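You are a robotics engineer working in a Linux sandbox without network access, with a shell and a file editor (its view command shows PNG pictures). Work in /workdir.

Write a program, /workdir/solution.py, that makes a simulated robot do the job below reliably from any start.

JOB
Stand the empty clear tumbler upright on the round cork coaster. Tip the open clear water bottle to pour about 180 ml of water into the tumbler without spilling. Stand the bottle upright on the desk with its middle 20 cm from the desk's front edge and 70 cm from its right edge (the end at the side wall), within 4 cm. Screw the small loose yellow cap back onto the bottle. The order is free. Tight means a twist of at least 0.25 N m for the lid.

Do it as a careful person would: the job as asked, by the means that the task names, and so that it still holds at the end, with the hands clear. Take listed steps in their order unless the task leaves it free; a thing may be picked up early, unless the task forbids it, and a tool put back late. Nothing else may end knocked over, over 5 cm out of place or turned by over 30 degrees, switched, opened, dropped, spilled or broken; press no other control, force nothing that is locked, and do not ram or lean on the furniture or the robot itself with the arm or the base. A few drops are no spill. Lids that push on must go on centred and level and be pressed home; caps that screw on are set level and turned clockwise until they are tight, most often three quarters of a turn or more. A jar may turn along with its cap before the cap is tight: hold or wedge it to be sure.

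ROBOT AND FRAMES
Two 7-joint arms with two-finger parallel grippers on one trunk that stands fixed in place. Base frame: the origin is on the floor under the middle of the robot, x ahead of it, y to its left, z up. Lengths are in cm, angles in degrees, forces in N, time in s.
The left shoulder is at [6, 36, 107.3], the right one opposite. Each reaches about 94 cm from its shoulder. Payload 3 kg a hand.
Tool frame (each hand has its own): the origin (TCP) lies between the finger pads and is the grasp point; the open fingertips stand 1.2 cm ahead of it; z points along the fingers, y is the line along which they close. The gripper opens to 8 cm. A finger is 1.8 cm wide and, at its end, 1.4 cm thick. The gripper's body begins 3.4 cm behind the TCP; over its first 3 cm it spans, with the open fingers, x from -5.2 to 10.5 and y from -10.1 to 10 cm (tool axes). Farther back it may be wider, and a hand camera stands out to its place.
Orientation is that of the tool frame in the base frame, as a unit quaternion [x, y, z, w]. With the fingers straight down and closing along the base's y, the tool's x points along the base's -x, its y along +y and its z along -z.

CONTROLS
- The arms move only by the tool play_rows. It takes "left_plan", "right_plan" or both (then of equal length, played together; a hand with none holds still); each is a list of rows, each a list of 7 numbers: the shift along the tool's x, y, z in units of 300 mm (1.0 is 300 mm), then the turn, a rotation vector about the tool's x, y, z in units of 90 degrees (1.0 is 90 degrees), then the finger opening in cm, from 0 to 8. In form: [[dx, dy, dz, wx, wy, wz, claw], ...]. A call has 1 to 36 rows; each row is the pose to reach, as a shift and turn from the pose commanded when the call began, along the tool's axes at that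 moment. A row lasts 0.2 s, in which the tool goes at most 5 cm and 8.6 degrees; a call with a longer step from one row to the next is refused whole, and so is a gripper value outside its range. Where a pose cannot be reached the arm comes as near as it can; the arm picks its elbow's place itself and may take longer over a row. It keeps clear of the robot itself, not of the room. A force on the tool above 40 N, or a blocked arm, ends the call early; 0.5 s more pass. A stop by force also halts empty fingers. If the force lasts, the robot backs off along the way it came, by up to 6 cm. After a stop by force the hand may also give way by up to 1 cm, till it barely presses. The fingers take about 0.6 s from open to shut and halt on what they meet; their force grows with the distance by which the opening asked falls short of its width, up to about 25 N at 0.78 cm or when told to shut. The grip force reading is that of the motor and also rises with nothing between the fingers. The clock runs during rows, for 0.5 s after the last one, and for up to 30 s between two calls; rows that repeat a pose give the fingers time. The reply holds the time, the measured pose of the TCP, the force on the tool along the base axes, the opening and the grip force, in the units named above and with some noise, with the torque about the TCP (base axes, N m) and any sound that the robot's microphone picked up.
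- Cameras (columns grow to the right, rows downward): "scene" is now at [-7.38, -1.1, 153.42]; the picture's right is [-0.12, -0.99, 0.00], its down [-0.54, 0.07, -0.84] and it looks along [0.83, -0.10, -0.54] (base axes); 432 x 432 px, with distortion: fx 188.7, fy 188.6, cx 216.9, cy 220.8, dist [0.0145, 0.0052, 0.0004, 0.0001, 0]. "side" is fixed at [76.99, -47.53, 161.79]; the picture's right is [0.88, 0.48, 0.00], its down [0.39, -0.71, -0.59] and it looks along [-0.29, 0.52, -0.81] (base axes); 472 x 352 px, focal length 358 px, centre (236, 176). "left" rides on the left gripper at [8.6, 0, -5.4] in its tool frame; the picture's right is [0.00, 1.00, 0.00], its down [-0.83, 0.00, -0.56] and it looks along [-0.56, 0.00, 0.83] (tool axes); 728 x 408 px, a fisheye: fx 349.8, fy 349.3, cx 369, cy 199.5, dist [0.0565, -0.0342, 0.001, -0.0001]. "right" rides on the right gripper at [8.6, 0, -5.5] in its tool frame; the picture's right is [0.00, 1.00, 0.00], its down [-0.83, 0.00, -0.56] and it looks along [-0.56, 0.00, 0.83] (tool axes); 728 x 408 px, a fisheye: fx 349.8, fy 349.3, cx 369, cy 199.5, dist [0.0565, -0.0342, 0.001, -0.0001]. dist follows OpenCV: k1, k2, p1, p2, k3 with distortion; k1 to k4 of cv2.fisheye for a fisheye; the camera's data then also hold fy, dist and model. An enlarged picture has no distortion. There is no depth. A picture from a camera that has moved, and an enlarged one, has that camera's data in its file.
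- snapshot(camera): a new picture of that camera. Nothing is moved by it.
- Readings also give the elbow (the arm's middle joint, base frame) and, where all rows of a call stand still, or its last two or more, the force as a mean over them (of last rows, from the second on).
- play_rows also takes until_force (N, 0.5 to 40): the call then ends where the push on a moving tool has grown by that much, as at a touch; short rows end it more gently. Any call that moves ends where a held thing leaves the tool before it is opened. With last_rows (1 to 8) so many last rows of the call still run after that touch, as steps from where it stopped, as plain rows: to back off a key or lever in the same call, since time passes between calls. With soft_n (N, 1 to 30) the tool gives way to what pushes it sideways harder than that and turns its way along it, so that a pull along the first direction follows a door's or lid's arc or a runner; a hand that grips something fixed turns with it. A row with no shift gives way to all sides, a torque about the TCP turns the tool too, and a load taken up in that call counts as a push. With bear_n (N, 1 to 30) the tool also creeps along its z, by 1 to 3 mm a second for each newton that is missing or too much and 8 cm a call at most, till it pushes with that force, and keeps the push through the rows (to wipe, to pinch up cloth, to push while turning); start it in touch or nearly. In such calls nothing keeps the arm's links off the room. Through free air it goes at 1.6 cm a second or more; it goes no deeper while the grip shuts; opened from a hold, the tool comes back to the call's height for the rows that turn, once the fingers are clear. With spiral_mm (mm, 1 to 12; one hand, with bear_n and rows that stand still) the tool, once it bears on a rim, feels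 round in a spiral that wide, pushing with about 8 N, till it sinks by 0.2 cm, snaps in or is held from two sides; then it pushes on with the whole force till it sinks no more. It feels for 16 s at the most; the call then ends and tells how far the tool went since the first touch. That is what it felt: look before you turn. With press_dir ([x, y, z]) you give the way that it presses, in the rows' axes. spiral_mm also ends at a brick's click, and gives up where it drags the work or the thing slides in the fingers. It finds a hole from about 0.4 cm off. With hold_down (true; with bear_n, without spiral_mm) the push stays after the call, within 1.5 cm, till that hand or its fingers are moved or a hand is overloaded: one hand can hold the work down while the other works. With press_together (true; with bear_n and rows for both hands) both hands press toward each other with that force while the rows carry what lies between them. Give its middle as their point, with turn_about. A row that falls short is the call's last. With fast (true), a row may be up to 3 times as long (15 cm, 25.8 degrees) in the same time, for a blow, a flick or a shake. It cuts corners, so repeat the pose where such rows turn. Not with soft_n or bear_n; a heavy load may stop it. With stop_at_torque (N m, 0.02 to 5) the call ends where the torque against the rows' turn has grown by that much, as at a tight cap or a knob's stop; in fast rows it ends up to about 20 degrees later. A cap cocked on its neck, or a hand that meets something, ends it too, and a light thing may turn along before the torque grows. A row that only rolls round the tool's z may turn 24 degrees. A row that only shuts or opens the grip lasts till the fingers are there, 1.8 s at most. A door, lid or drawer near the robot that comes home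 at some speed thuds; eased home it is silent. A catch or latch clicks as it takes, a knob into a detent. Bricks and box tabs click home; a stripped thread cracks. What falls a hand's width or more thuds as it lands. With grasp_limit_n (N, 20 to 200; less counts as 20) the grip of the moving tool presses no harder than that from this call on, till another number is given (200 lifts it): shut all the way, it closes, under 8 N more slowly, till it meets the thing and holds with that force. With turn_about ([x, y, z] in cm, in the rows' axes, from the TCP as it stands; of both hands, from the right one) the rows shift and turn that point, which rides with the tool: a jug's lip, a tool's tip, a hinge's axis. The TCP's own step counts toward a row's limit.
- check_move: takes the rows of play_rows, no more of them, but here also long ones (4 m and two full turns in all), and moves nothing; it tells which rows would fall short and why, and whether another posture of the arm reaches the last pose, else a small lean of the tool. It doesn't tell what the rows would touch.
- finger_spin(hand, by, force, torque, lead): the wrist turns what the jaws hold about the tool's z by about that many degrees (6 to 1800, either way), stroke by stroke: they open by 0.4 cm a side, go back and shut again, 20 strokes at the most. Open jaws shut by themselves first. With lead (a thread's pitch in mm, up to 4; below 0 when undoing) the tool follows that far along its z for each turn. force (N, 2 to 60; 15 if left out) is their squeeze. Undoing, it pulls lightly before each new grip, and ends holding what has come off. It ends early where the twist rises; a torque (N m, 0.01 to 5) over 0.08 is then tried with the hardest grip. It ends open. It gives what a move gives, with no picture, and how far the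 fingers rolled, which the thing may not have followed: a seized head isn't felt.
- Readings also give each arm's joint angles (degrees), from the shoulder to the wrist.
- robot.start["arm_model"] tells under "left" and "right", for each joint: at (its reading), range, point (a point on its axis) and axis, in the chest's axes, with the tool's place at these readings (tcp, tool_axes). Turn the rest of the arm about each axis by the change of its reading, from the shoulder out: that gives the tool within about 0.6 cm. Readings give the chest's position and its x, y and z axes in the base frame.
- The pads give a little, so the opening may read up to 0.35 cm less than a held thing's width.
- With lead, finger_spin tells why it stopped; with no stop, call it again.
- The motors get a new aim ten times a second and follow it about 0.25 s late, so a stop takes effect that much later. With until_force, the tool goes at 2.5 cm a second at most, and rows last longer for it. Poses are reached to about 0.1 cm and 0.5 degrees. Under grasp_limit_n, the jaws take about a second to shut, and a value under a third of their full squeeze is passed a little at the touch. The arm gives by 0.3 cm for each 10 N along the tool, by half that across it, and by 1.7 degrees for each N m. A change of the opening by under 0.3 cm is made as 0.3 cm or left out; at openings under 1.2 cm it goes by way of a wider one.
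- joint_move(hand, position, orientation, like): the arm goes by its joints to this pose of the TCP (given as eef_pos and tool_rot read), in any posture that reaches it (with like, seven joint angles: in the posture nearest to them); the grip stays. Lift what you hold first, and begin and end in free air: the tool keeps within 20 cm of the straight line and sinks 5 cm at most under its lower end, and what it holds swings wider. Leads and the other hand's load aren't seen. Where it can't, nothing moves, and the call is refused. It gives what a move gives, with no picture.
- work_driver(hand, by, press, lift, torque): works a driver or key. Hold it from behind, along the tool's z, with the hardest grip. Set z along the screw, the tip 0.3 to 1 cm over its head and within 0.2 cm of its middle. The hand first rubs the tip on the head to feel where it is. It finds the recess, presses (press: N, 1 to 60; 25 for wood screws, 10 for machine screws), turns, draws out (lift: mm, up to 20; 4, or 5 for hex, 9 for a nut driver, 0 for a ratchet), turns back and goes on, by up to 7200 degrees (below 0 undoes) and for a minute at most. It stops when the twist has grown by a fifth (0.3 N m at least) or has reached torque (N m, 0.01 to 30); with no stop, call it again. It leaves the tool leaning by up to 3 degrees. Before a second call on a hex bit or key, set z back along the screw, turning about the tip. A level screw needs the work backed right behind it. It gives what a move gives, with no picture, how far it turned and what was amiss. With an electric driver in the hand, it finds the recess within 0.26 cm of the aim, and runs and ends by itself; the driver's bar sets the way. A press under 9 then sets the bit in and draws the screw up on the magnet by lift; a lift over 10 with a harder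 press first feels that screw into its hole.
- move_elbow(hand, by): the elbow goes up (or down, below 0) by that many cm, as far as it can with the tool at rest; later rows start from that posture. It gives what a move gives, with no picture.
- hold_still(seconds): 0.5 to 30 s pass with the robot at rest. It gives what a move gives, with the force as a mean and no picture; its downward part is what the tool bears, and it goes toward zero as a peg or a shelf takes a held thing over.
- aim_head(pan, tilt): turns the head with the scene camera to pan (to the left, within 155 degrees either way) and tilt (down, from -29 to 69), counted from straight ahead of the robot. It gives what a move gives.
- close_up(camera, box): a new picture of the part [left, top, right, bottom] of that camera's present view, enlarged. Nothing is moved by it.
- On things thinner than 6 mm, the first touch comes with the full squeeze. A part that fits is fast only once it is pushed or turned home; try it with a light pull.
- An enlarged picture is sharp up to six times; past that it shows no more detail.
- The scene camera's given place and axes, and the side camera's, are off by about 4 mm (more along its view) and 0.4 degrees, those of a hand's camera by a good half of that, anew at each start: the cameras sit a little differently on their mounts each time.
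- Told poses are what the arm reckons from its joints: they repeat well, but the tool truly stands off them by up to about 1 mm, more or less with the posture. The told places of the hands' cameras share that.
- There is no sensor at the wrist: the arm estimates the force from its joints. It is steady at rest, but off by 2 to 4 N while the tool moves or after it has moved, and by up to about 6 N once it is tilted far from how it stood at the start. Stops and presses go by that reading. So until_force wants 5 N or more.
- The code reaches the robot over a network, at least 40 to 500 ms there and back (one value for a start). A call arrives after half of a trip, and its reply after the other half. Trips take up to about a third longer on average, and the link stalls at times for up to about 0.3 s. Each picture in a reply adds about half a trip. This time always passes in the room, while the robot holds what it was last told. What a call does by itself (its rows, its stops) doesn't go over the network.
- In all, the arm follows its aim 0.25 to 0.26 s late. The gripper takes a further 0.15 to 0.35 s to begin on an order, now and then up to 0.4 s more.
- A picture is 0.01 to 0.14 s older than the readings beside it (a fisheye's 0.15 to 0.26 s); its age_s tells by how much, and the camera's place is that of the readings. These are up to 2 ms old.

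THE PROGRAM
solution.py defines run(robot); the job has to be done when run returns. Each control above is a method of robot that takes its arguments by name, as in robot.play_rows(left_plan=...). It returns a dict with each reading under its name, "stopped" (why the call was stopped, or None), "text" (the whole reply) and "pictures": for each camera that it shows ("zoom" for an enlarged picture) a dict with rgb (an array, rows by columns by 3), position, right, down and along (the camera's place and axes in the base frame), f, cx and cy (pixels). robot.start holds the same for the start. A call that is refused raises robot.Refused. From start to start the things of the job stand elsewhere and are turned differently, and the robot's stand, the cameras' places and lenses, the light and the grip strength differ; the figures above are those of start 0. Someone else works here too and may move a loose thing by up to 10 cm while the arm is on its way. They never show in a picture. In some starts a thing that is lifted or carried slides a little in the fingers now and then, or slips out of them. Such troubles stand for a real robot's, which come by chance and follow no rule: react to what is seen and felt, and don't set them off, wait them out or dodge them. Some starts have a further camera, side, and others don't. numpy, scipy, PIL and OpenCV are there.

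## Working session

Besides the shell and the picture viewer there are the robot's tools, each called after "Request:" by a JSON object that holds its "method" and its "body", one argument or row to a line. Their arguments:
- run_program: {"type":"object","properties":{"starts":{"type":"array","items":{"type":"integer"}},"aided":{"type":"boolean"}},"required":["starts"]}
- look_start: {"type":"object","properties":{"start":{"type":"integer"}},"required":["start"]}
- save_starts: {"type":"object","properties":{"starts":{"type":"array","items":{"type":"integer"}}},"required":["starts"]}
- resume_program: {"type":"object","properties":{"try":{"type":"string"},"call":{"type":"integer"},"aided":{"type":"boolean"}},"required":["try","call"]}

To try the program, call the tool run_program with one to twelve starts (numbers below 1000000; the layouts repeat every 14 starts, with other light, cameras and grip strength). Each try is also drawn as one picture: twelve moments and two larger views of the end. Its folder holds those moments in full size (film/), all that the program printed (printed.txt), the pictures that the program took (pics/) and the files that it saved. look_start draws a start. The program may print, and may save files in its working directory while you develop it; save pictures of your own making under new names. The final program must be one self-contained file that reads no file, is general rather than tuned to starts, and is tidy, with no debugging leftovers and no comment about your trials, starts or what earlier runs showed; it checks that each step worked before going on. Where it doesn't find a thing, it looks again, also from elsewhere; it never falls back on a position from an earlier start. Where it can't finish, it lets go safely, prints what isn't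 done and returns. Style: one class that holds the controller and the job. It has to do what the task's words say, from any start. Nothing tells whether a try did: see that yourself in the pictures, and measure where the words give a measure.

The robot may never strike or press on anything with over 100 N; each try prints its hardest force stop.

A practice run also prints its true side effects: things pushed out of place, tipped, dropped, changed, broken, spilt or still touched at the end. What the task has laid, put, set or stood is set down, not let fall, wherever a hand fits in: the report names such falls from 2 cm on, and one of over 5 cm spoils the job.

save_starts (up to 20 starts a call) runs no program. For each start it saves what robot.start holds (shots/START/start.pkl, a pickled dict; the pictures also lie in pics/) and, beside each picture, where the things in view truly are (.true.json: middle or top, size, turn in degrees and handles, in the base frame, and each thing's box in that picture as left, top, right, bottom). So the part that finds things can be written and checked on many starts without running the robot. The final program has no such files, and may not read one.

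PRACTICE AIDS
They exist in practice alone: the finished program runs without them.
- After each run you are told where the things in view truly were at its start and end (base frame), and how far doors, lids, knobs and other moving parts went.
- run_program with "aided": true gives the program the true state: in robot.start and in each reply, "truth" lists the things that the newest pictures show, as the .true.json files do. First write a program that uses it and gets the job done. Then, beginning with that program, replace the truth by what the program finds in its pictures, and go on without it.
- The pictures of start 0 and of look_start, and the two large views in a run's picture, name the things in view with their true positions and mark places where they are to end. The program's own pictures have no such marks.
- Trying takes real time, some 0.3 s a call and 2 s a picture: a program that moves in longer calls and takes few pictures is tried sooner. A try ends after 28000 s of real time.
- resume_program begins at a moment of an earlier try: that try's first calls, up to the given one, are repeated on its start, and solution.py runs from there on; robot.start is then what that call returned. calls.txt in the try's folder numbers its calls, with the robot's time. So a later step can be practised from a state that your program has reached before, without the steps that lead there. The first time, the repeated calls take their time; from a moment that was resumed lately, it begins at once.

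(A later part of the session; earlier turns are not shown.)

View /tmp/m.png

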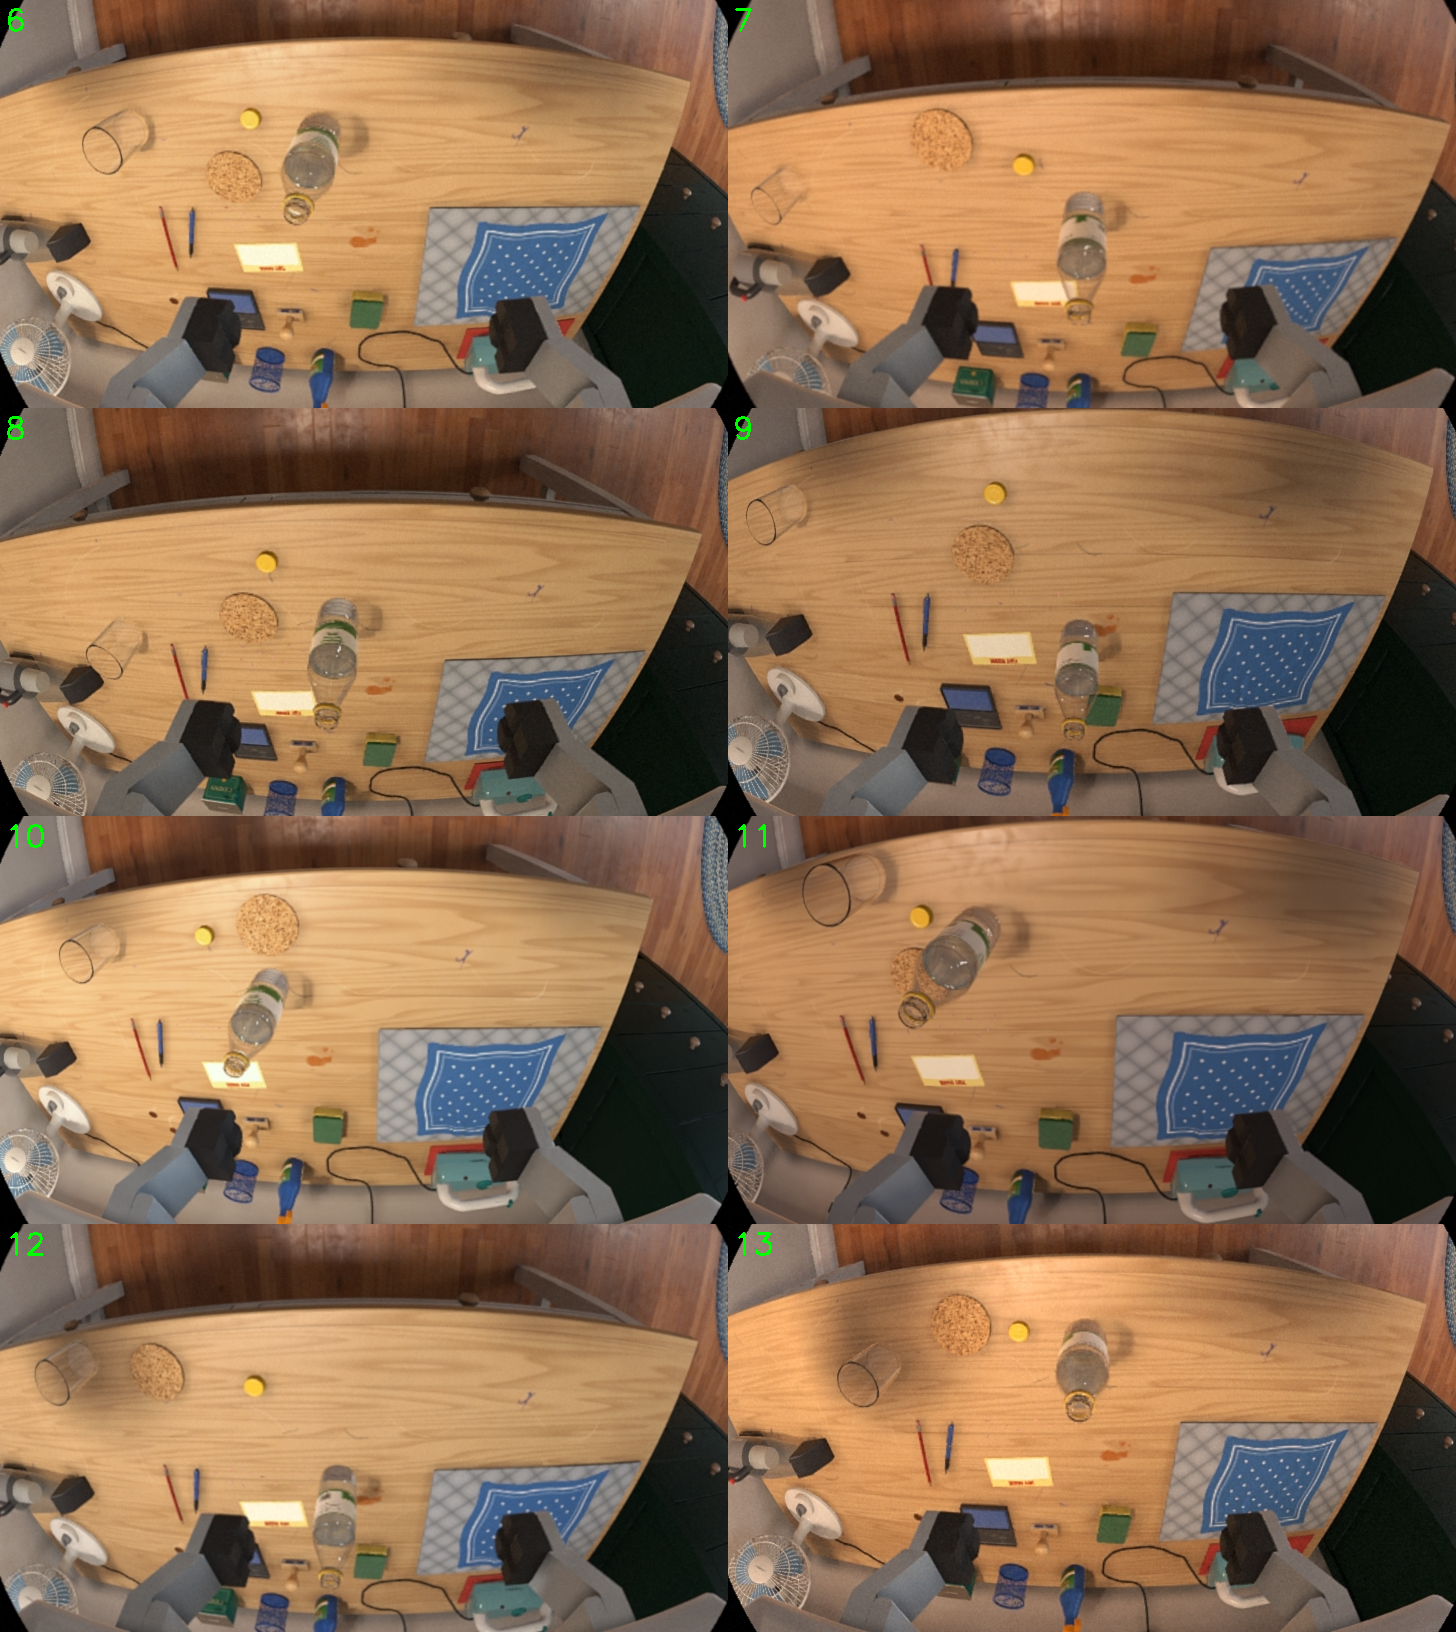

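```bash
mkdir -p /workdir/dev; cd /workdir; cat > dev/lib.py <<'E'
import numpy as np, math, pickle
from scipy.spatial.transform import Rotation as Rot
def unit(v):
    v=np.asarray(v,float); return v/np.linalg.norm(v)
def rz(d): return Rot.from_euler('z',d,degrees=True).as_matrix()
def ry(d): return Rot.from_euler('y',d,degrees=True).as_matrix()
def rx(d): return Rot.from_euler('x',d,degrees=True).as_matrix()
DOWN=np.diag([-1.,1,-1])
def frame(yaw,pitch=0,roll=0):
    """pitch 0 = fingers down, 90 = level pointing along yaw; roll about tool z"""
    return rz(yaw)@ry(-pitch)@DOWN@rz(roll)
class Dev:
    def __init__(s,robot):
        s.r=robot; s.last=robot.start; s.cmd={}; s.claw={}
        for h in('left','right'):
            s.cmd[h]=s.meas(h); s.claw[h]=min(8,s.last[h+'_opening'])
        s.n=0
    def meas(s,h):
        return np.array(s.last[h+'_eef_pos'],float),Rot.from_quat(s.last[h+'_tool_rot']).as_matrix()
    def row(s,h,p,R,claw):
        p0,R0=s.cmd[h]
        return [*(R0.T@(p-p0)/30),*(Rot.from_matrix(R0.T@R).as_rotvec()/(math.pi/2)),claw]
    def path(s,h,poses,claw=None,verbose=True,**kw):
        if claw is not None: s.claw[h]=claw
        for i in range(0,len(poses),36):
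            ch=poses[i:i+36]
            rows=[[float(x) for x in s.row(h,p,R,s.claw[h])] for p,R in ch]
            s.last=s.r.play_rows(**{h+'_plan':rows},**kw)
            if s.last['stopped']:
                print('STOP',s.last['stopped']); s.cmd[h]=s.meas(h); break
            s.cmd[h]=ch[-1]
        p,R=s.meas(h)
        if verbose: print(h,'t',s.last['t'],'pos',p,'err',np.round(p-poses[-1][0],2),np.round(np.degrees(Rot.from_matrix(R@poses[-1][1].T).as_rotvec()),2),'F',s.last[h+'_wrist_force'],'T',s.last[h+'_wrist_torque'],'op',s.last[h+'_opening'],s.last[h+'_finger_force'],'q',s.last[h+'_joint angles'])
        return s.last
    def line(s,a,p,R,v=4,w=8):
        p0,R0=a; p=np.array(p,float)
        rv=Rot.from_matrix(R0.T@R).as_rotvec()
        n=max(1,math.ceil(max(np.linalg.norm(p-p0)/v,np.degrees(np.linalg.norm(rv))/w)))
        return [(p0+(p-p0)*k/n,R0@Rot.from_rotvec(rv*k/n).as_matrix()) for k in range(1,n+1)]
    def go(s,h,p=None,R=None,claw=None,v=4,w=8,**kw):
        if p is None: p=s.cmd[h][0]
        if R is None: R=s.cmd[h][1]
        return s.path(h,s.line(s.cmd[h],p,R,v,w),claw,**kw)
    def grip(s,h,claw,n=5,**kw):
        return s.path(h,[s.cmd[h]]*n,claw,**kw)
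    def jm(s,h,p,R,like=None):
        kw={} if like is None else {'like':[float(x) for x in like]}
        s.last=s.r.joint_move(hand=h,position=[float(x) for x in p],orientation=Rot.from_matrix(R).as_quat().tolist(),**kw)
        s.cmd[h]=(np.array(p,float),R)
        print('jm',s.last['stopped'],s.last['t'],s.last[h+'_eef_pos'],s.last[h+'_joint angles'])
    def snap(s,c,name=None):
        r=s.r.snapshot(camera=c); s.keep(r,name); return r
    def zoom(s,c,box,name=None):
        r=s.r.close_up(camera=c,box=[int(x) for x in box]); s.keep(r,name); return r
    def keep(s,r,name):
        if name: pickle.dump(r,open(name+'.pkl','wb'))
    def truth(s,r=None):
        t=(r or s.last).get('truth')
        return t
CAM=np.array([8.6,0,-5.45])
E
cat > solution.py <<'E'
import sys,os
sys.path.insert(0,'/workdir/dev')
print(os.getcwd(), os.listdir('.'))
from lib import *
def run(robot):
    d=Dev(robot)
    print(robot.start.get('truth'))
    print([x for x in dir(robot) if not x.startswith('_')])
    R=frame(0,50)
    r=d.go('right',np.array([42,-23.7,95])-R@CAM,R)
    print(r['text']); print(list(r), list(r['pictures']))
    d.go('right',np.array([44,-23.7,81])-R@CAM,R)
    r=d.snap('right','tumb'); print(r['text'],r.get('truth'))
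    r=d.zoom('right',[264,100,474,310],'tumbz'); print(r['text'], {k:(v if k!='rgb' else v.shape) for k,v in r['pictures']['zoom'].items()})
    R=frame(0,56)
    d.go('left',np.array([42,17.8,105])-R@CAM,R)
    d.go('left',np.array([44,17.8,86])-R@CAM,R)
    r=d.snap('left','bot')
    r=d.zoom('left',[209,40,529,360],'botz')
    d.go('left',np.array([48,17.8,95])-R@CAM,R)
    r=d.zoom('left',[309,140,429,260],'neckz')
    print(robot.check_move(left_plan=[[0,0,1,0,0,0,8],[0,0,2,0,0,0,8]]))
    robot.aim_head(pan=15,tilt=50)
    r=d.snap('scene')
    d.zoom('scene',[166,130,266,230])
E
```

```text
(no output)
```

Request:
{"method": "run_program", "body": {
  "starts": [0],
  "aided": true
}}

```text
start 0: the program ran to its end; ended at 12 s after 14 calls; force stops 0; side effects: none; picture: runs/002_start0/film.png
truly, at the start (base frame, cm): tumbler middle [62.1, -23.7, 79.6], turned -44.0 degrees; coaster top [76.8, 1.3, 75.6], turned -92.0 degrees; water bottle middle [71.5, 17.8, 85.6], turned -5.0 degrees; desk top [100.5, 3.0, 75.0], turned -90.0 degrees; lid middle [67.2, 8.0, 75.6], turned -90.0 degrees
truly, at the end (base frame, cm): tumbler middle [62.1, -23.7, 79.6], turned -44.0 degrees; coaster top [76.8, 1.3, 75.6], turned -92.0 degrees; water bottle middle [71.5, 17.8, 85.6], turned -5.0 degrees; desk top [100.5, 3.0, 75.0], turned -90.0 degrees; lid middle [67.2, 8.0, 75.6], turned -90.0 degrees; coaster middle [76.8, 1.3, 75.3], turned -92.0 degrees; desk right drawer middle [80.5, -34.8, 63.3], slid to 0.0 (shut 0.0, open 38.0)
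truly, parts that move: desk right drawer slides from 0 (shut) to 380 (open) mm: 0 at the start, 0 to 0 on the way, 0 at the end
.2, 3.2, 1.3], 'yaw': -90.0, 'tilt': 0, 'foot_top_z': [75.0, 76.3]}, {'name': 'coaster', 'centre': [76.8, 1.3, 75.3], 'size': [10.0, 10.0, 0.6], 'yaw': -92.0, 'tilt': 0, 'foot_top_z': [75.0, 75.6]}, {'name': 'desk right drawer', 'centre': [80.5, -34.8, 63.3], 'handles': [[58.6, -34.8, 65.5]], 'moves': 'slides', 'axis': [-1.0, 0.0, 0.0], 'now': 0.0, 'shut_open': [0.0, 38.0]}]
3.28 times; it has an f, cx and cy of its own {'position': array([ 42.28, -23.62,  92.52]), 'right': array([-2.0e-04,  1.0e+00,  3.6e-03]), 'down': array([ 0.1005, -0.0036,  0.9949]), 'along': array([ 9.949e-01,  6.000e-04, -1.005e-01]), 'f': 1147.5, 'cx': 363.9, 'cy': 343.6, 'age_s': 0.185, 'rgb': (728, 728, 3)}
left t 5.8 pos [ 51.31  17.81 109.08] err [-0.02  0.01 -0.  ] [-0.26  0.05  0.25] F [1.7, 1.4, -2.3] T [-0.18, -0.57, -0.15] op 7.99 0.1 q [-33.3, -36.2, 50.5, 159.1, -35.4, -11.2, 63.8]
left t 7.5 pos [52.67 17.84 96.31] err [-0.66  0.04  6.23] [0.2  0.05 0.11] F [1.8, 1.3, -1.8] T [0.03, -0.52, -0.14] op 7.99 0.0 q [-70.6, -39.7, 98.2, 160.3, -3.1, -32.7, 50.4]
left t 9.2 pos [ 56.66  17.78 105.24] err [-0.67 -0.02  6.16] [0.3  0.21 0.16] F [2.1, 1.0, -2.4] T [0.01, -0.42, -0.13] op 7.99 0.1 q [-57.4, -30.3, 77.6, 153.8, -8.5, -18.5, 42.1]
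{'stopped': None, 'text': 'left hand would fall short: row 2 (row 2: joint 1 at its end (1 is at the shoulder); short by 14.3 cm and 0.0 degrees; no clear posture reaches the last pose from here)', 'left hand would fall short': 'row 2 (row 2: joint 1 at its end (1 is at the shoulder); short by 14.3 cm and 0.0 degrees; no clear posture reaches the last pose from here)', 'truth': [{'name': 'tumbler', 'centre': [62.1, -23.7, 79.6], 'size': [8.0, 7.8, 9.2], 'yaw': -44.0, 'tilt': 0, 'foot_top_z': [75.0, 84.2]}, {'name': 'coaster', 'top': [76.8, 1.3, 75.6], 'size': [8.0, 8.0], 'yaw': -92.0}, {'name': 'water bottle', 'centre': [71.5, 17.8, 85.6], 'size': [6.4, 6.4, 21.3], 'yaw': -5.0, 'tilt': 0, 'foot_top_z': [75.0, 96.3]}, {'name': 'desk', 'top': [100.5, 3.0, 75.0], 'size': [160.0, 81.0], 'yaw': -90.0}, {'name': 'lid', 'centre': [67.2, 8.0, 75.6], 'size': [3.2, 3.2, 1.3], 'yaw': -90.0, 'tilt': 0, 'foot_top_z': [75.0, 76.3]}, {'name': 'coaster', 'centre': [76.8, 1.3, 75.3], 'size': [10.0, 10.0, 0.6], 'yaw': -92.0, 'tilt': 0, 'foot_top_z': [75.0, 75.6]}, {'name': 'desk right drawer', 'centre': [80.5, -34.8, 63.3], 'handles': [[58.6, -34.8, 65.5]], 'moves': 'slides', 'axis': [-1.0, 0.0, 0.0], 'now': 0.0, 'shut_open': [0.0, 38.0]}], 'pictures': {}}
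```

```bash
cd /workdir; ls -R runs/002_start0 | head -70; cut -c1-330 runs/002_start0/printed.txt | head -50; cat runs/002_start0/calls.txt | cut -c1-200
```

```text
runs/002_start0:
bot.pkl
botz.pkl
calls.txt
film
film.png
neckz.pkl
pics
printed.txt
solution.py
tumb.pkl
tumbz.pkl

runs/002_start0/film:
00_0s.png
01_0s.png
02_6s.png
03_6s.png
04_6s.png
05_11s.png
06_11s.png
07_11s.png
08_11s.png
09_11s.png
10_12s.png
11_12s.png

runs/002_start0/pics:
000_left.json
000_left.png
000_right.json
000_right.png
000_scene.json
000_scene.png
000_side.json
000_side.png
003_right.json
003_right.png
004_zoom.json
004_zoom.png
008_left.json
008_left.png
009_zoom.json
009_zoom.png
011_zoom.json
011_zoom.png
015_scene.json
015_scene.png
016_zoom.json
016_zoom.png
/workdir/runs/002_start0 ['.link', 'solution.py', 'printed.txt', 'pics']
[{'name': 'tumbler', 'centre': [62.1, -23.7, 79.6], 'size': [8.0, 7.8, 9.2], 'yaw': -44.0, 'tilt': 0, 'foot_top_z': [75.0, 84.2]}, {'name': 'coaster', 'top': [76.8, 1.3, 75.6], 'size': [8.0, 8.0], 'yaw': -92.0}, {'name': 'water bottle', 'centre': [71.5, 17.8, 85.6], 'size': [6.4, 6.4, 21.3], 'yaw': -5.0, 'tilt': 0, 'foot_top_z':
['Refused', 'start']
right t 2.2 pos [ 51.65 -23.76  98.04] err [-0.05 -0.06 -0.04] [ 0.3  -0.05 -0.11] F [-4.0, 1.4, 0.4] T [-0.2, -0.12, -0.09] op 7.99 0.1 q [-65.4, -29.6, 80.1, 164.6, -19.0, -29.5, 47.5]
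t: 2.2
left_eef_pos: [55.45, 19.6, 117.73]
left_tool_rot: [0.0, 1.0, 0.0, 0.0]
left_wrist_force: [0.0, -0.5, 0.1]
left_wrist_torque: [0.25, -0.16, -0.12]
left_opening: 7.99
left_finger_force: 0.0
left_joint angles: [10.9, -7.6, 7.0, 111.6, 1.0, 75.9, 17.5]
left_elbow: [9.71, 34.3, 139.69]
right_eef_pos: [51.65, -23.76, 98.04]
right_tool_rot: [0.002, 0.906, 0.002, 0.423]
right_wrist_force: [-4.0, 1.4, 0.4]
right_wrist_torque: [-0.2, -0.12, -0.09]
right_opening: 7.99
right_finger_force: 0.1
right_joint angles: [-65.4, -29.6, 80.1, 164.6, -19.0, -29.5, 47.5]
right_elbow: [7.41, -19.51, 135.49]
right joints allow a turn about the tool's z of: [130.0, -270.0]
chest position: [-0.01, -0.02, 107.29]
chest axes: [[1.0, 0.0, 0.0], [0.0, 1.0, 0.0002], [0.0, -0.0002, 1.0]]
head pan, tilt: [-7.0, 32.8]
['stopped', 'text', 't', 'left_eef_pos', 'left_tool_rot', 'left_wrist_force', 'left_wrist_torque', 'left_opening', 'left_finger_force', 'left_joint angles', 'left_elbow', 'right_eef_pos', 'right_tool_rot', 'right_wrist_force', 'right_wrist_torque', 'right_opening', 'right_finger_force', 'right_joint angles', 'right_elbow', "righ
right t 3.2 pos [ 52.02 -23.68  95.46] err [-1.68  0.02 11.38] [ 0.1  -0.05  0.05] F [-3.9, 1.2, 0.9] T [-0.22, -0.06, 0.13] op 7.99 0.1 q [-77.2, -24.8, 96.8, 164.2, -3.0, -33.5, 34.0]
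taken [{'name': 'tumbler', 'centre': [62.1, -23.7, 79.6], 'size': [8.0, 7.8, 9.2], 'yaw': -44.0, 'tilt': 0, 'foot_top_z': [75.0, 84.2]}, {'name': 'coaster', 'top': [76.8, 1.3, 75.6], 'size': [8.0, 8.0], 'yaw': -92.0}, {'name': 'water bottle', 'centre': [71.5, 17.8, 85.6], 'size': [6.4, 6.4, 21.3], 'yaw': -5.0, 'tilt': 0, 'foot_t
3.28 times; it has an f, cx and cy of its own {'position': array([ 42.28, -23.62,  92.52]), 'right': array([-2.0e-04,  1.0e+00,  3.6e-03]), 'down': array([ 0.1005, -0.0036,  0.9949]), 'along': array([ 9.949e-01,  6.000e-04, -1.005e-01]), 'f': 1147.5, 'cx': 363.9, 'cy': 343.6, 'age_s': 0.185, 'rgb': (728, 728, 3)}
left t 5.8 pos [ 51.31  17.81 109.08] err [-0.02  0.01 -0.  ] [-0.26  0.05  0.25] F [1.7, 1.4, -2.3] T [-0.18, -0.57, -0.15] op 7.99 0.1 q [-33.3, -36.2, 50.5, 159.1, -35.4, -11.2, 63.8]
left t 7.5 pos [52.67 17.84 96.31] err [-0.66  0.04  6.23] [0.2  0.05 0.11] F [1.8, 1.3, -1.8] T [0.03, -0.52, -0.14] op 7.99 0.0 q [-70.6, -39.7, 98.2, 160.3, -3.1, -32.7, 50.4]
left t 9.2 pos [ 56.66  17.78 105.24] err [-0.67 -0.02  6.16] [0.3  0.21 0.16] F [2.1, 1.0, -2.4] T [0.01, -0.42, -0.13] op 7.99 0.1 q [-57.4, -30.3, 77.6, 153.8, -8.5, -18.5, 42.1]
{'stopped': None, 'text': 'left hand would fall short: row 2 (row 2: joint 1 at its end (1 is at the shoulder); short by 14.3 cm and 0.0 degrees; no clear posture reaches the last pose from here)', 'left hand would fall short': 'row 2 (row 2: joint 1 at its end (1 is at the shoulder); short by 14.3 cm and 0.0 degrees; no clear p
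1 2.2 s play_rows
2 3.2 s play_rows
3 3.4 s snapshot
4 3.7 s close_up
5 5.8 s play_rows
6 7.5 s play_rows
7 7.6 s snapshot
8 7.8 s close_up
9 9.2 s play_rows
10 9.4 s close_up
11 9.6 s check_move
12 11.0 s aim_head
13 11.2 s snapshot
14 11.4 s close_up
```

View /workdir/runs/002_start0/film.png

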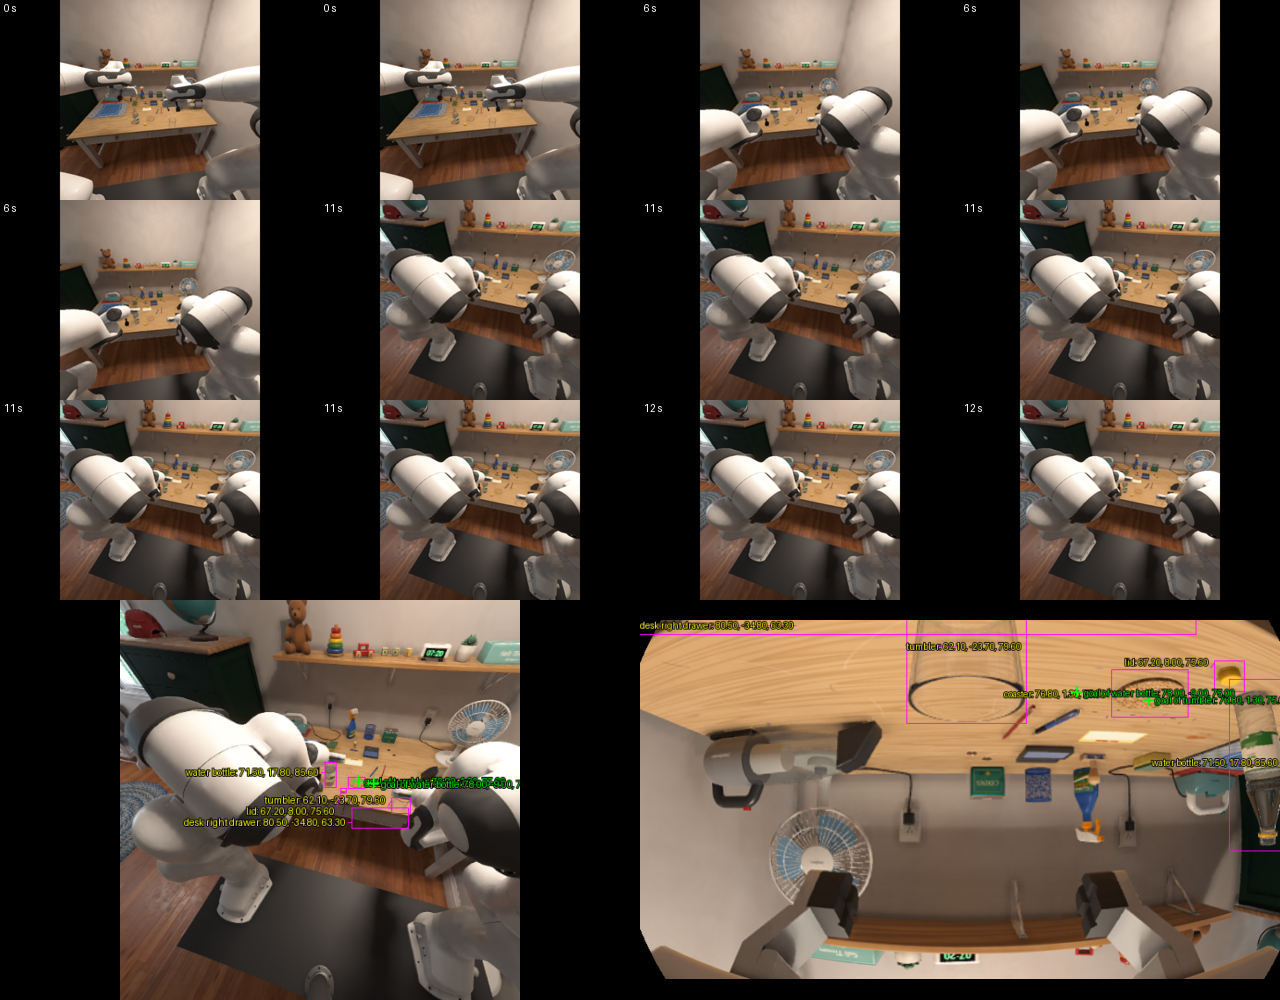

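```bash
cd /workdir; python3 - <<'E'
import cv2,numpy as np
p='runs/002_start0/pics/'
a=cv2.imread(p+'008_left.png')[::-1,::-1]; b=cv2.imread(p+'009_zoom.png')[::-1,::-1]; c=cv2.imread(p+'011_zoom.png')[::-1,::-1]
print(a.shape,b.shape,c.shape, cv2.imread(p+'016_zoom.png').shape)
a=np.vstack([a,np.zeros((728-408,728,3),np.uint8)])
cv2.imwrite('/tmp/m.png',np.hstack([a,b]))
E
```

```text
(408, 728, 3) (728, 728, 3) (728, 728, 3) (432, 432, 3)
```

View /tmp/m.png

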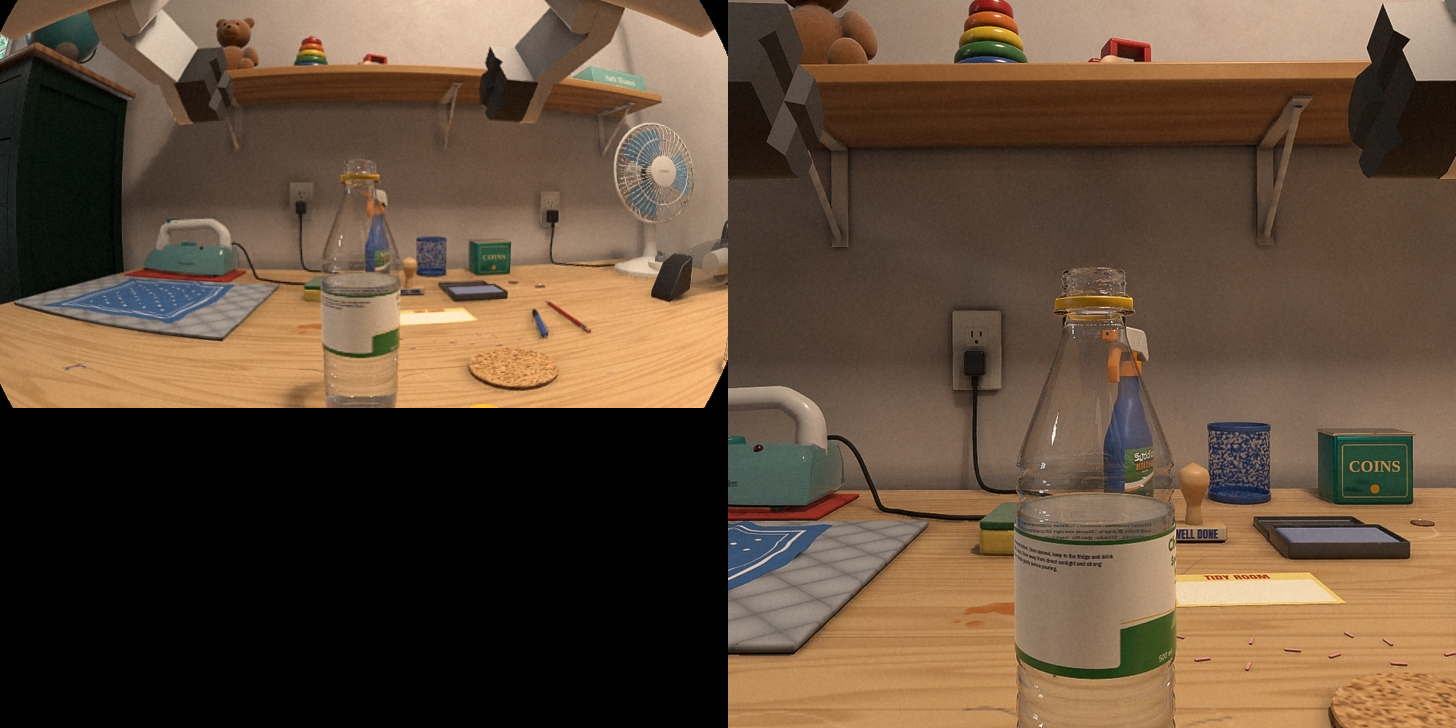

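```bash
cd /workdir; cat > dev/cam.py <<'E'
import numpy as np, cv2, json, pickle
def load(path):
    d=json.load(open(path+'.json')); d['rgb']=cv2.imread(path+'.png')[:,:,::-1].copy(); return d
def project(c,P):
    P=np.asarray(P,float)-np.asarray(c['position'])
    x=P@np.asarray(c['right']); y=P@np.asarray(c['down']); z=P@np.asarray(c['along'])
    f=c['f']; fy=c.get('fy',f); m=c.get('model')
    if m=='fisheye':
        r=np.hypot(x,y)+1e-12; th=np.arctan2(r,z); k=c['dist']; t2=th*th
        s=th*(1+t2*(k[0]+t2*(k[1]+t2*(k[2]+t2*k[3]))))/r
        u,v=x*s,y*s
    else:
        u,v=x/z,y/z
        if m=='radial':
            k1,k2,p1,p2,k3=c['dist']; r2=u*u+v*v; g=1+r2*(k1+r2*(k2+r2*k3))
            u,v=u*g+2*p1*u*v+p2*(r2+2*u*u), v*g+p1*(r2+2*v*v)+2*p2*u*v
    return np.stack([c['cx']+f*u,c['cy']+fy*v],-1)
def plane(c,o,ex,ey,xs,ys):
    X,Y=np.meshgrid(xs,ys)
    P=np.asarray(o,float)+X[...,None]*np.asarray(ex,float)+Y[...,None]*np.asarray(ey,float)
    uv=project(c,P).astype(np.float32)
    return cv2.remap(c['rgb'],uv[...,0],uv[...,1],cv2.INTER_LINEAR)
def elevation(c,xy,z0,z1,w,res,grid=True):
    d=np.array(xy)-np.asarray(c['position'])[:2]; d/=np.linalg.norm(d)
    xs=np.arange(-w,w,res); zs=np.arange(z1,z0,-res)
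    im=plane(c,[*xy,0],[d[1],-d[0],0],[0,0,1],xs,zs).copy()
    if grid:
        for z in range(int(np.ceil(z0)),int(z1)+1):
            r=int(round((z1-z)/res)); cv2.line(im,(0,r),(12,r),(0,255,255),1); cv2.putText(im,str(z),(14,r+4),0,.4,(0,255,255),1); cv2.line(im,(im.shape[1]-12,r),(im.shape[1],r),(0,255,255),1)
        for x in range(-int(w),int(w)+1):
            r=int(round((x+w)/res)); cv2.line(im,(r,0),(r,12),(0,255,255),1)
    return im
def save(im,p='/tmp/m.png'): cv2.imwrite(p,np.ascontiguousarray(im[:,:,::-1]))
def hcat(ims):
    h=max(i.shape[0] for i in ims); return np.hstack([np.pad(i,((0,h-i.shape[0]),(0,0),(0,0))) for i in ims])
def vcat(ims):
    w=max(i.shape[1] for i in ims); return np.vstack([np.pad(i,((0,0),(0,w-i.shape[1]),(0,0))) for i in ims])
E
python3 - <<'E'
import sys; sys.path.insert(0,'/workdir/dev')
from cam import *
p='runs/002_start0/pics/'
a=load(p+'009_zoom'); print(a['position'])
b=load(p+'011_zoom'); print(b['position'])
t=load(p+'003_right')
save(hcat([elevation(a,[71.5,17.8],74,98,5,0.025),elevation(b,[71.5,17.8],90,98,4,0.0125),elevation(load(p+'004_zoom'),[62.1,-23.7],74,88,5,0.025)]))
E
```

```text
[43.38, 17.79, 92.52]
[47.41, 17.82, 101.43]
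```

View /tmp/m.png

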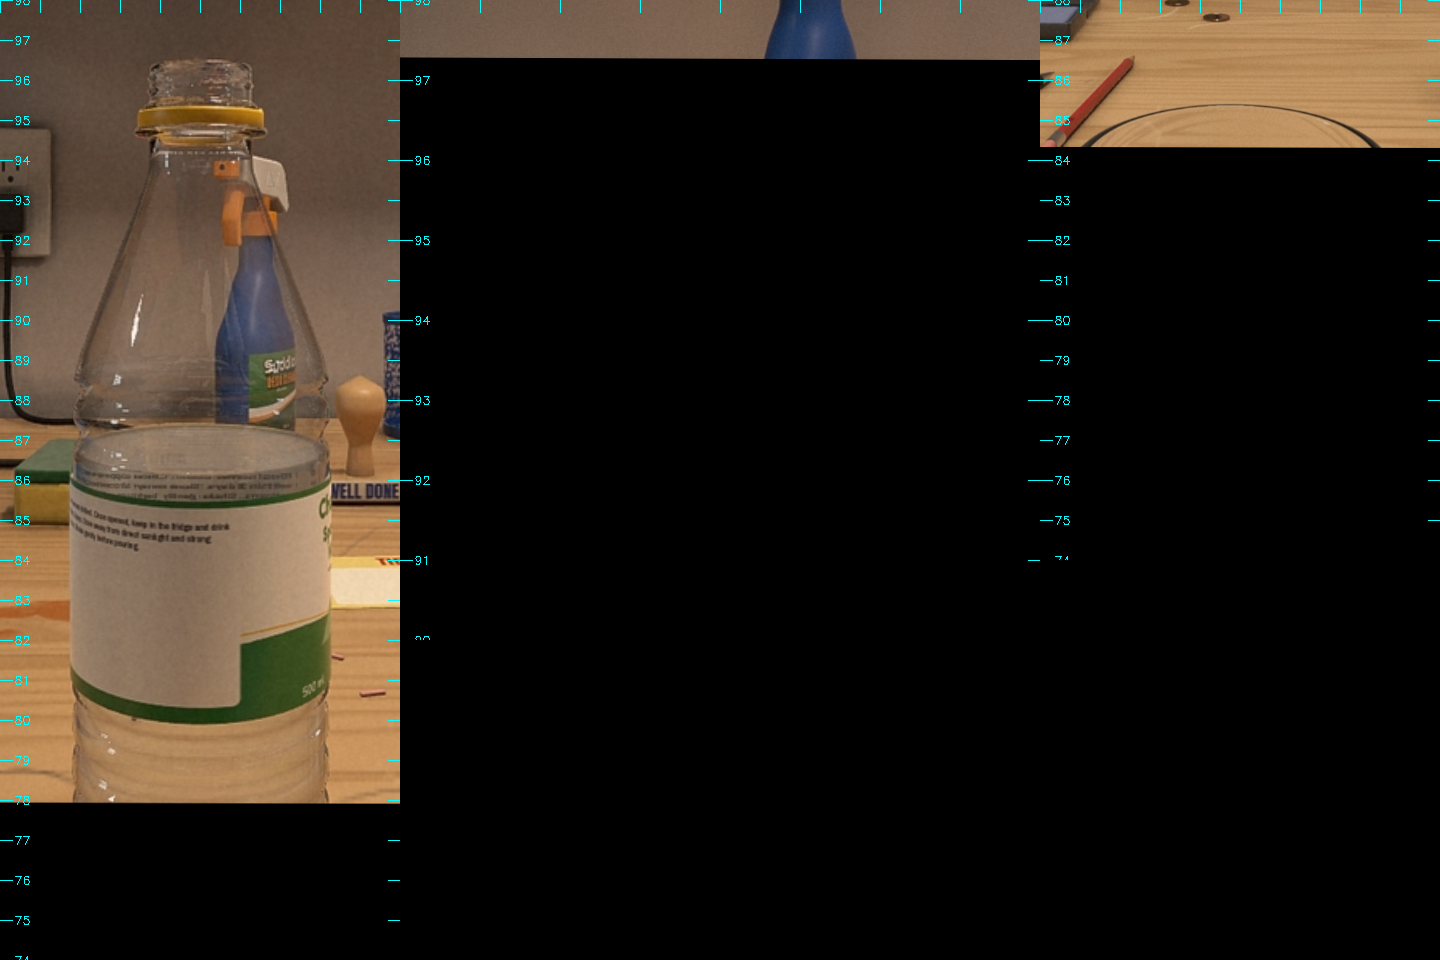

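```bash
cd /workdir; cat > dev/kin.py <<'E'
import numpy as np
from lib import *
def RZ(a):
    a=np.asarray(a,float); c,s=np.cos(a),np.sin(a); o=np.zeros_like(a)
    return np.stack([c,-s,o,s,c,o,o,o,o+1],-1).reshape(a.shape+(3,3))
def RY(a):
    a=np.asarray(a,float); c,s=np.cos(a),np.sin(a); o=np.zeros_like(a)
    return np.stack([c,o,s,o,o+1,o,-s,o,c],-1).reshape(a.shape+(3,3))
UP=np.array([8.25,0,31.6]); FORE=np.array([-8.25,0,38.4]); HAND=np.array([-8.8,0,20.7])
LIM=np.array([[-164.0, 164.0], [-99.0, 99.0], [-164.0, 164.0], [6.0, 174.0], [-164.0, 164.0], [-33.0, 179.0], [-209.0, 119.0]])
def sg(h): s=1 if h=='right' else -1; return np.array([s,1,s,1,s,1,s])
def sh(h): return np.array([6,36 if h=='left' else -36,107.3])
def fk(h,q):
    a=np.radians(q)*sg(h); a=np.moveaxis(a,-1,0)
    R3=RZ(a[0])@RY(a[1])@RZ(a[2]); E=sh(h)+R3@UP; R4=R3@RY(a[3]); W=E+R4@FORE
    R5=R4@RZ(a[4]); R6=R5@RY(a[5]); return W+R6@HAND,R6@RZ(a[6]),E,W,R4,R5,R6
def ik(h,p,R,step=2.):
    s=sg(h); q7=np.radians(np.arange(LIM[6,0],LIM[6,1],step))*s[6]
    R6=R@RZ(-q7); d=sh(h)-(np.asarray(p)-R6@HAND)
    lu,lf=np.linalg.norm(UP),np.linalg.norm(FORE)
    with np.errstate(invalid='ignore'):
        q4=np.arccos(((d*d).sum(1)-lu*lu-lf*lf)/(2*lu*lf))+np.arctan2(UP[0],UP[2])-np.arctan2(FORE[0],FORE[2])
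        v4=-(RY(-q4)@UP)-FORE; v6=np.einsum('nji,nj->ni',R6,d)
        half=np.arccos(v4[:,2]/np.hypot(v6[:,0],v6[:,2])); mid=np.arctan2(-v6[:,0],v6[:,2])
    out=[]
    for k in(1,-1):
        q6=mid+k*half; v5=np.einsum('nij,nj->ni',RY(q6),v6)
        q5=np.arctan2(v4[:,1],v4[:,0])-np.arctan2(v5[:,1],v5[:,0])
        R3=R6@RY(-q6)@RZ(-q5)@RY(-q4)
        for m in(1,-1):
            q=np.stack([np.arctan2(m*R3[:,1,2],m*R3[:,0,2]),m*np.arccos(np.clip(R3[:,2,2],-1,1)),np.arctan2(m*R3[:,2,1],-m*R3[:,2,0]),q4,q5,q6,q7],1)
            q=np.degrees(q)*s; q[:,:6]=(q[:,:6]+180)%360-180; out.append(q)
    q=np.vstack(out); return q[((q>LIM[:,0])&(q<LIM[:,1])).all(1)]
def margin(q): return np.minimum(q-LIM[:,0],LIM[:,1]-q).min(-1)
E
python3 - <<'E'
import sys; sys.path.insert(0,'/workdir/dev')
from kin import *
np.set_printoptions(precision=1,suppress=True,linewidth=200)
print(fk('left',np.array([10.86, -7.58, 6.97, 111.55, 0.95, 75.97, 17.54]))[:4])
print(fk('right',np.array([-77.2, -24.8, 96.8, 164.2, -3.0, -33.5, 34.0]))[:3])
q=ik('left',[71,18,83],frame(-20,90,180)); print(len(q), np.abs(fk('left',q)[0]-[71,18,83]).max())
def best(h,p,R):
    q=ik(h,p,R)
    if not len(q): return None
    _,_,E,W,*_=fk(h,q)
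    ok=((W[:,2]>83)|(W[:,0]<45))&(E[:,2]>95)&(margin(q)>5)
    if not ok.any(): return None
    q=q[ok]; return q[np.argmax(np.minimum(margin(q),25)+0.1*W[ok,2])]
for h,pts in(('left',[(71.5,17.8),(65.3,19.6),(80.1,9.4),(91.1,12.5),(94,20.8),(87.5,24.6),(78,-9),(83,-14),(83,-9),(78,-14),(73,-9),(68,0),(65,-10)]),('right',[(78,-9),(83,-14),(83,-9),(78,-4),(73,-9),(70,5),(70,15)])):
  for xy in pts:
    s=''
    for yaw in range(-120,121,10):
        b=best(h,[*xy,83],frame(yaw,90,180))
        s+='  .' if b is None else '%3d'%margin(b)
    print(h,'%-14s'%str(xy),s)
print(' '*19,''.join('%3d'%(y/10) for y in range(-120,121,10)))
for yaw in(-60,-40,-20,0): print(yaw,best('left',[71.5,17.8,83],frame(yaw,90,180)))
E
```

```text
(array([ 55.5,  19.7, 117.7]), array([[-1., -0.,  0.],
       [-0.,  1., -0.],
       [-0., -0., -1.]]), array([  9.7,  34.3, 139.7]), array([ 47.1,  22.3, 138.4]))
(array([ 52. , -23.6,  95.5]), array([[-0.6, -0. ,  0.8],
       [ 0. ,  1. ,  0. ],
       [-0.8,  0. , -0.6]]), array([ 10.9, -20.4, 135.6]))
84 8.526512829121202e-14
left (71.5, 17.8)     . 25 29 37 41 33 44 33 28 25 16 17 25 29 34 27 38 37 38 33 24  .  .  .  .
left (65.3, 19.6)    30 37 41 46 45 36 27 47 26 24 18 19 25 26 47 45 40 47 47 32 37 29 20  .  .
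left (80.1, 9.4)      .  .  . 21 26 35 33 28 26 21 11 20 25 25 27 36 25 21  .  .  .  .  .  .  .
left (91.1, 12.5)     .  .  .  .  .  . 11 21 24 22 15 16 23 24 20  9  .  .  .  .  .  .  .  .  .
left (94, 20.8)       .  .  .  .  .  .  .  9 19 22 19 11 18 22 19 10  .  .  .  .  .  .  .  .  .
left (87.5, 24.6)     .  .  .  .  . 19 28 28 27 26 22 12 19 27 27 31 30 23  .  .  .  .  .  .  .
left (78, -9)         .  .  . 12 24 27 25 25 19 12 23 25 28 25 20  .  .  .  .  .  .  .  .  .  .
left (83, -14)        .  .  .  .  .  .  .  .  .  .  .  .  .  .  .  .  .  .  .  .  .  .  .  .  .
left (83, -9)         .  .  .  .  . 11 20 22 19 11 19 22 19 10  .  .  .  .  .  .  .  .  .  .  .
left (78, -14)        .  .  .  . 15 23 25 24 16 16 23 25 23 16  .  .  .  .  .  .  .  .  .  .  .
left (73, -9)         .  . 19 29 31 31 25 26 16 15 25 28 29 32 30 21  .  .  .  .  .  .  .  .  .
left (68, 0)         20 29 34 34 27 31 36 25 20 12 21 26 38 26 28 35 35 29 19  .  .  .  .  .  .
left (65, -10)       19 28 29 27 35 28 28 23 13 18 26 35 32 40 32 28 24  .  .  .  .  .  .  .  .
right (78, -9)         .  .  .  .  .  . 11 26 27 38 36 25 25 21 12 20 25 25 34 25 34 26 14  .  .
right (83, -14)        .  .  .  .  .  .  . 21 28 34 30 25 26 16 15 25 26 26 26 31 24  .  .  .  .
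right (83, -9)         .  .  .  .  .  .  .  5 24 31 31 26 28 20 11 22 29 26 31 25 23  .  .  .  .
right (78, -4)         .  .  .  .  .  .  . 16 27 34 32 28 33 25 15 17 25 25 31 36 29 25 11  .  .
right (73, -9)         .  .  .  .  . 13 27 33 34 28 34 33 26 23 13 19 25 38 30 28 31 33 29 21  .
right (70, 5)          .  .  .  .  .  .  . 13 26 28 27 32 25 29 23 13 18 25 30 27 27 28 30 21  .
right (70, 15)         .  .  .  .  .  .  .  .  .  5 24 31 25 28 26 19 12 22 27 27 27 29 21  .  .
                    -12-11-10 -9 -8 -7 -6 -5 -4 -3 -2 -1  0  1  2  3  4  5  6  7  8  9 10 11 12
-60 [-26.4  54.1  31.6 106.2 103.8  58.8  15. ]
-40 [-20.7  48.9  28.2 113.9 135.1  60.9  -1. ]
-20 [-51.3  80.7  61.  114.7 147.3  49.9 -49. ]
0 [  73.1   64.9  -51.3  113.5 -138.7   49.4   25. ]
```

```bash
cd /workdir; cat >> dev/kin.py <<'E'
def best(h,p,R,near=None,f=None):
    q=ik(h,p,R)
    if not len(q): return None
    _,_,E,W,*_=fk(h,q)
    ok=((W[:,2]>83)|(W[:,0]<45))&(E[:,2]>95)&(margin(q)>3)
    if f is not None: ok&=f(q)
    if not ok.any(): return None
    q=q[ok]; sc=np.minimum(margin(q),25)+0.1*W[ok,2]
    if near is not None: sc-=0.05*np.linalg.norm(q-near,axis=1)
    return q[np.argmax(sc)]
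def things(r):
    o={}
    for t in r.get('truth') or []: o[t['name']]=t
    return o
def box(c,P,half):
    from cam import project
    u,v=project(c,P); return [u-half,v-half,u+half,v+half]
E
cat > solution.py <<'E'
import sys,os
sys.path.insert(0,'/workdir/dev')
from lib import *
from kin import *
np.set_printoptions(precision=2,suppress=True,linewidth=200)
def run(robot):
    d=Dev(robot)
    T=np.array([62.1,-23.7,0]); C=np.array([76.8,1.3,0]); B=np.array([71.5,17.8,0]); Z=np.array([0,0,1.])
    R=frame(20,20); off=-R[:,1]*3.7
    d.go('right',T+off+Z*95,R,claw=3)
    d.snap('right')
    d.go('right',T+off+Z*83.0,v=2)
    d.grip('right',0)
    print(robot.hold_still(seconds=1)['right_wrist_force'])
    d.go('right',T+off+Z*86,v=1)
    print(robot.hold_still(seconds=1)['right_wrist_force'])
    r=d.snap('right'); print(things(r).get('tumbler'))
    d.go('right',C+off+Z*86,v=2)
    d.go('right',C+off+Z*83.,v=0.3,until_force=6)
    print(d.last['text'].split('\n')[0])
    d.grip('right',3)
    d.go('right',C+off+Z*95)
    r=d.snap('right'); print(things(r).get('tumbler'))
    R=frame(60,35)
    cam=C+rz(60)@[-20,0,0]+Z*87
    d.go('right',cam-R@CAM+Z*6,R,claw=8)
    d.go('right',cam-R@CAM)
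    r=d.snap('right'); 
    d.zoom('right',box(r['pictures']['right'],C+Z*81,110))
    R=frame(-35,90,180); p=B+Z*83-R[:,2]*12
    q=best('left',p+Z*30,R,f=lambda q:q[:,4]>0); print(q)
    d.jm('left',p+Z*30,R,q)
    d.go('left',p)
    d.snap('left')
    d.go('left',p+R[:,2]*11.7,v=2)
    d.grip('left',0,n=7)
    d.snap('left')
    print(robot.hold_still(seconds=1)['left_wrist_force'])
    d.go('left',p+R[:,2]*11.7+Z*4,v=1)
    print(robot.hold_still(seconds=1)['left_wrist_force'])
    r=d.snap('right'); print(things(r))
    robot.snapshot(camera='side')
E
```

```text
(no output)
```

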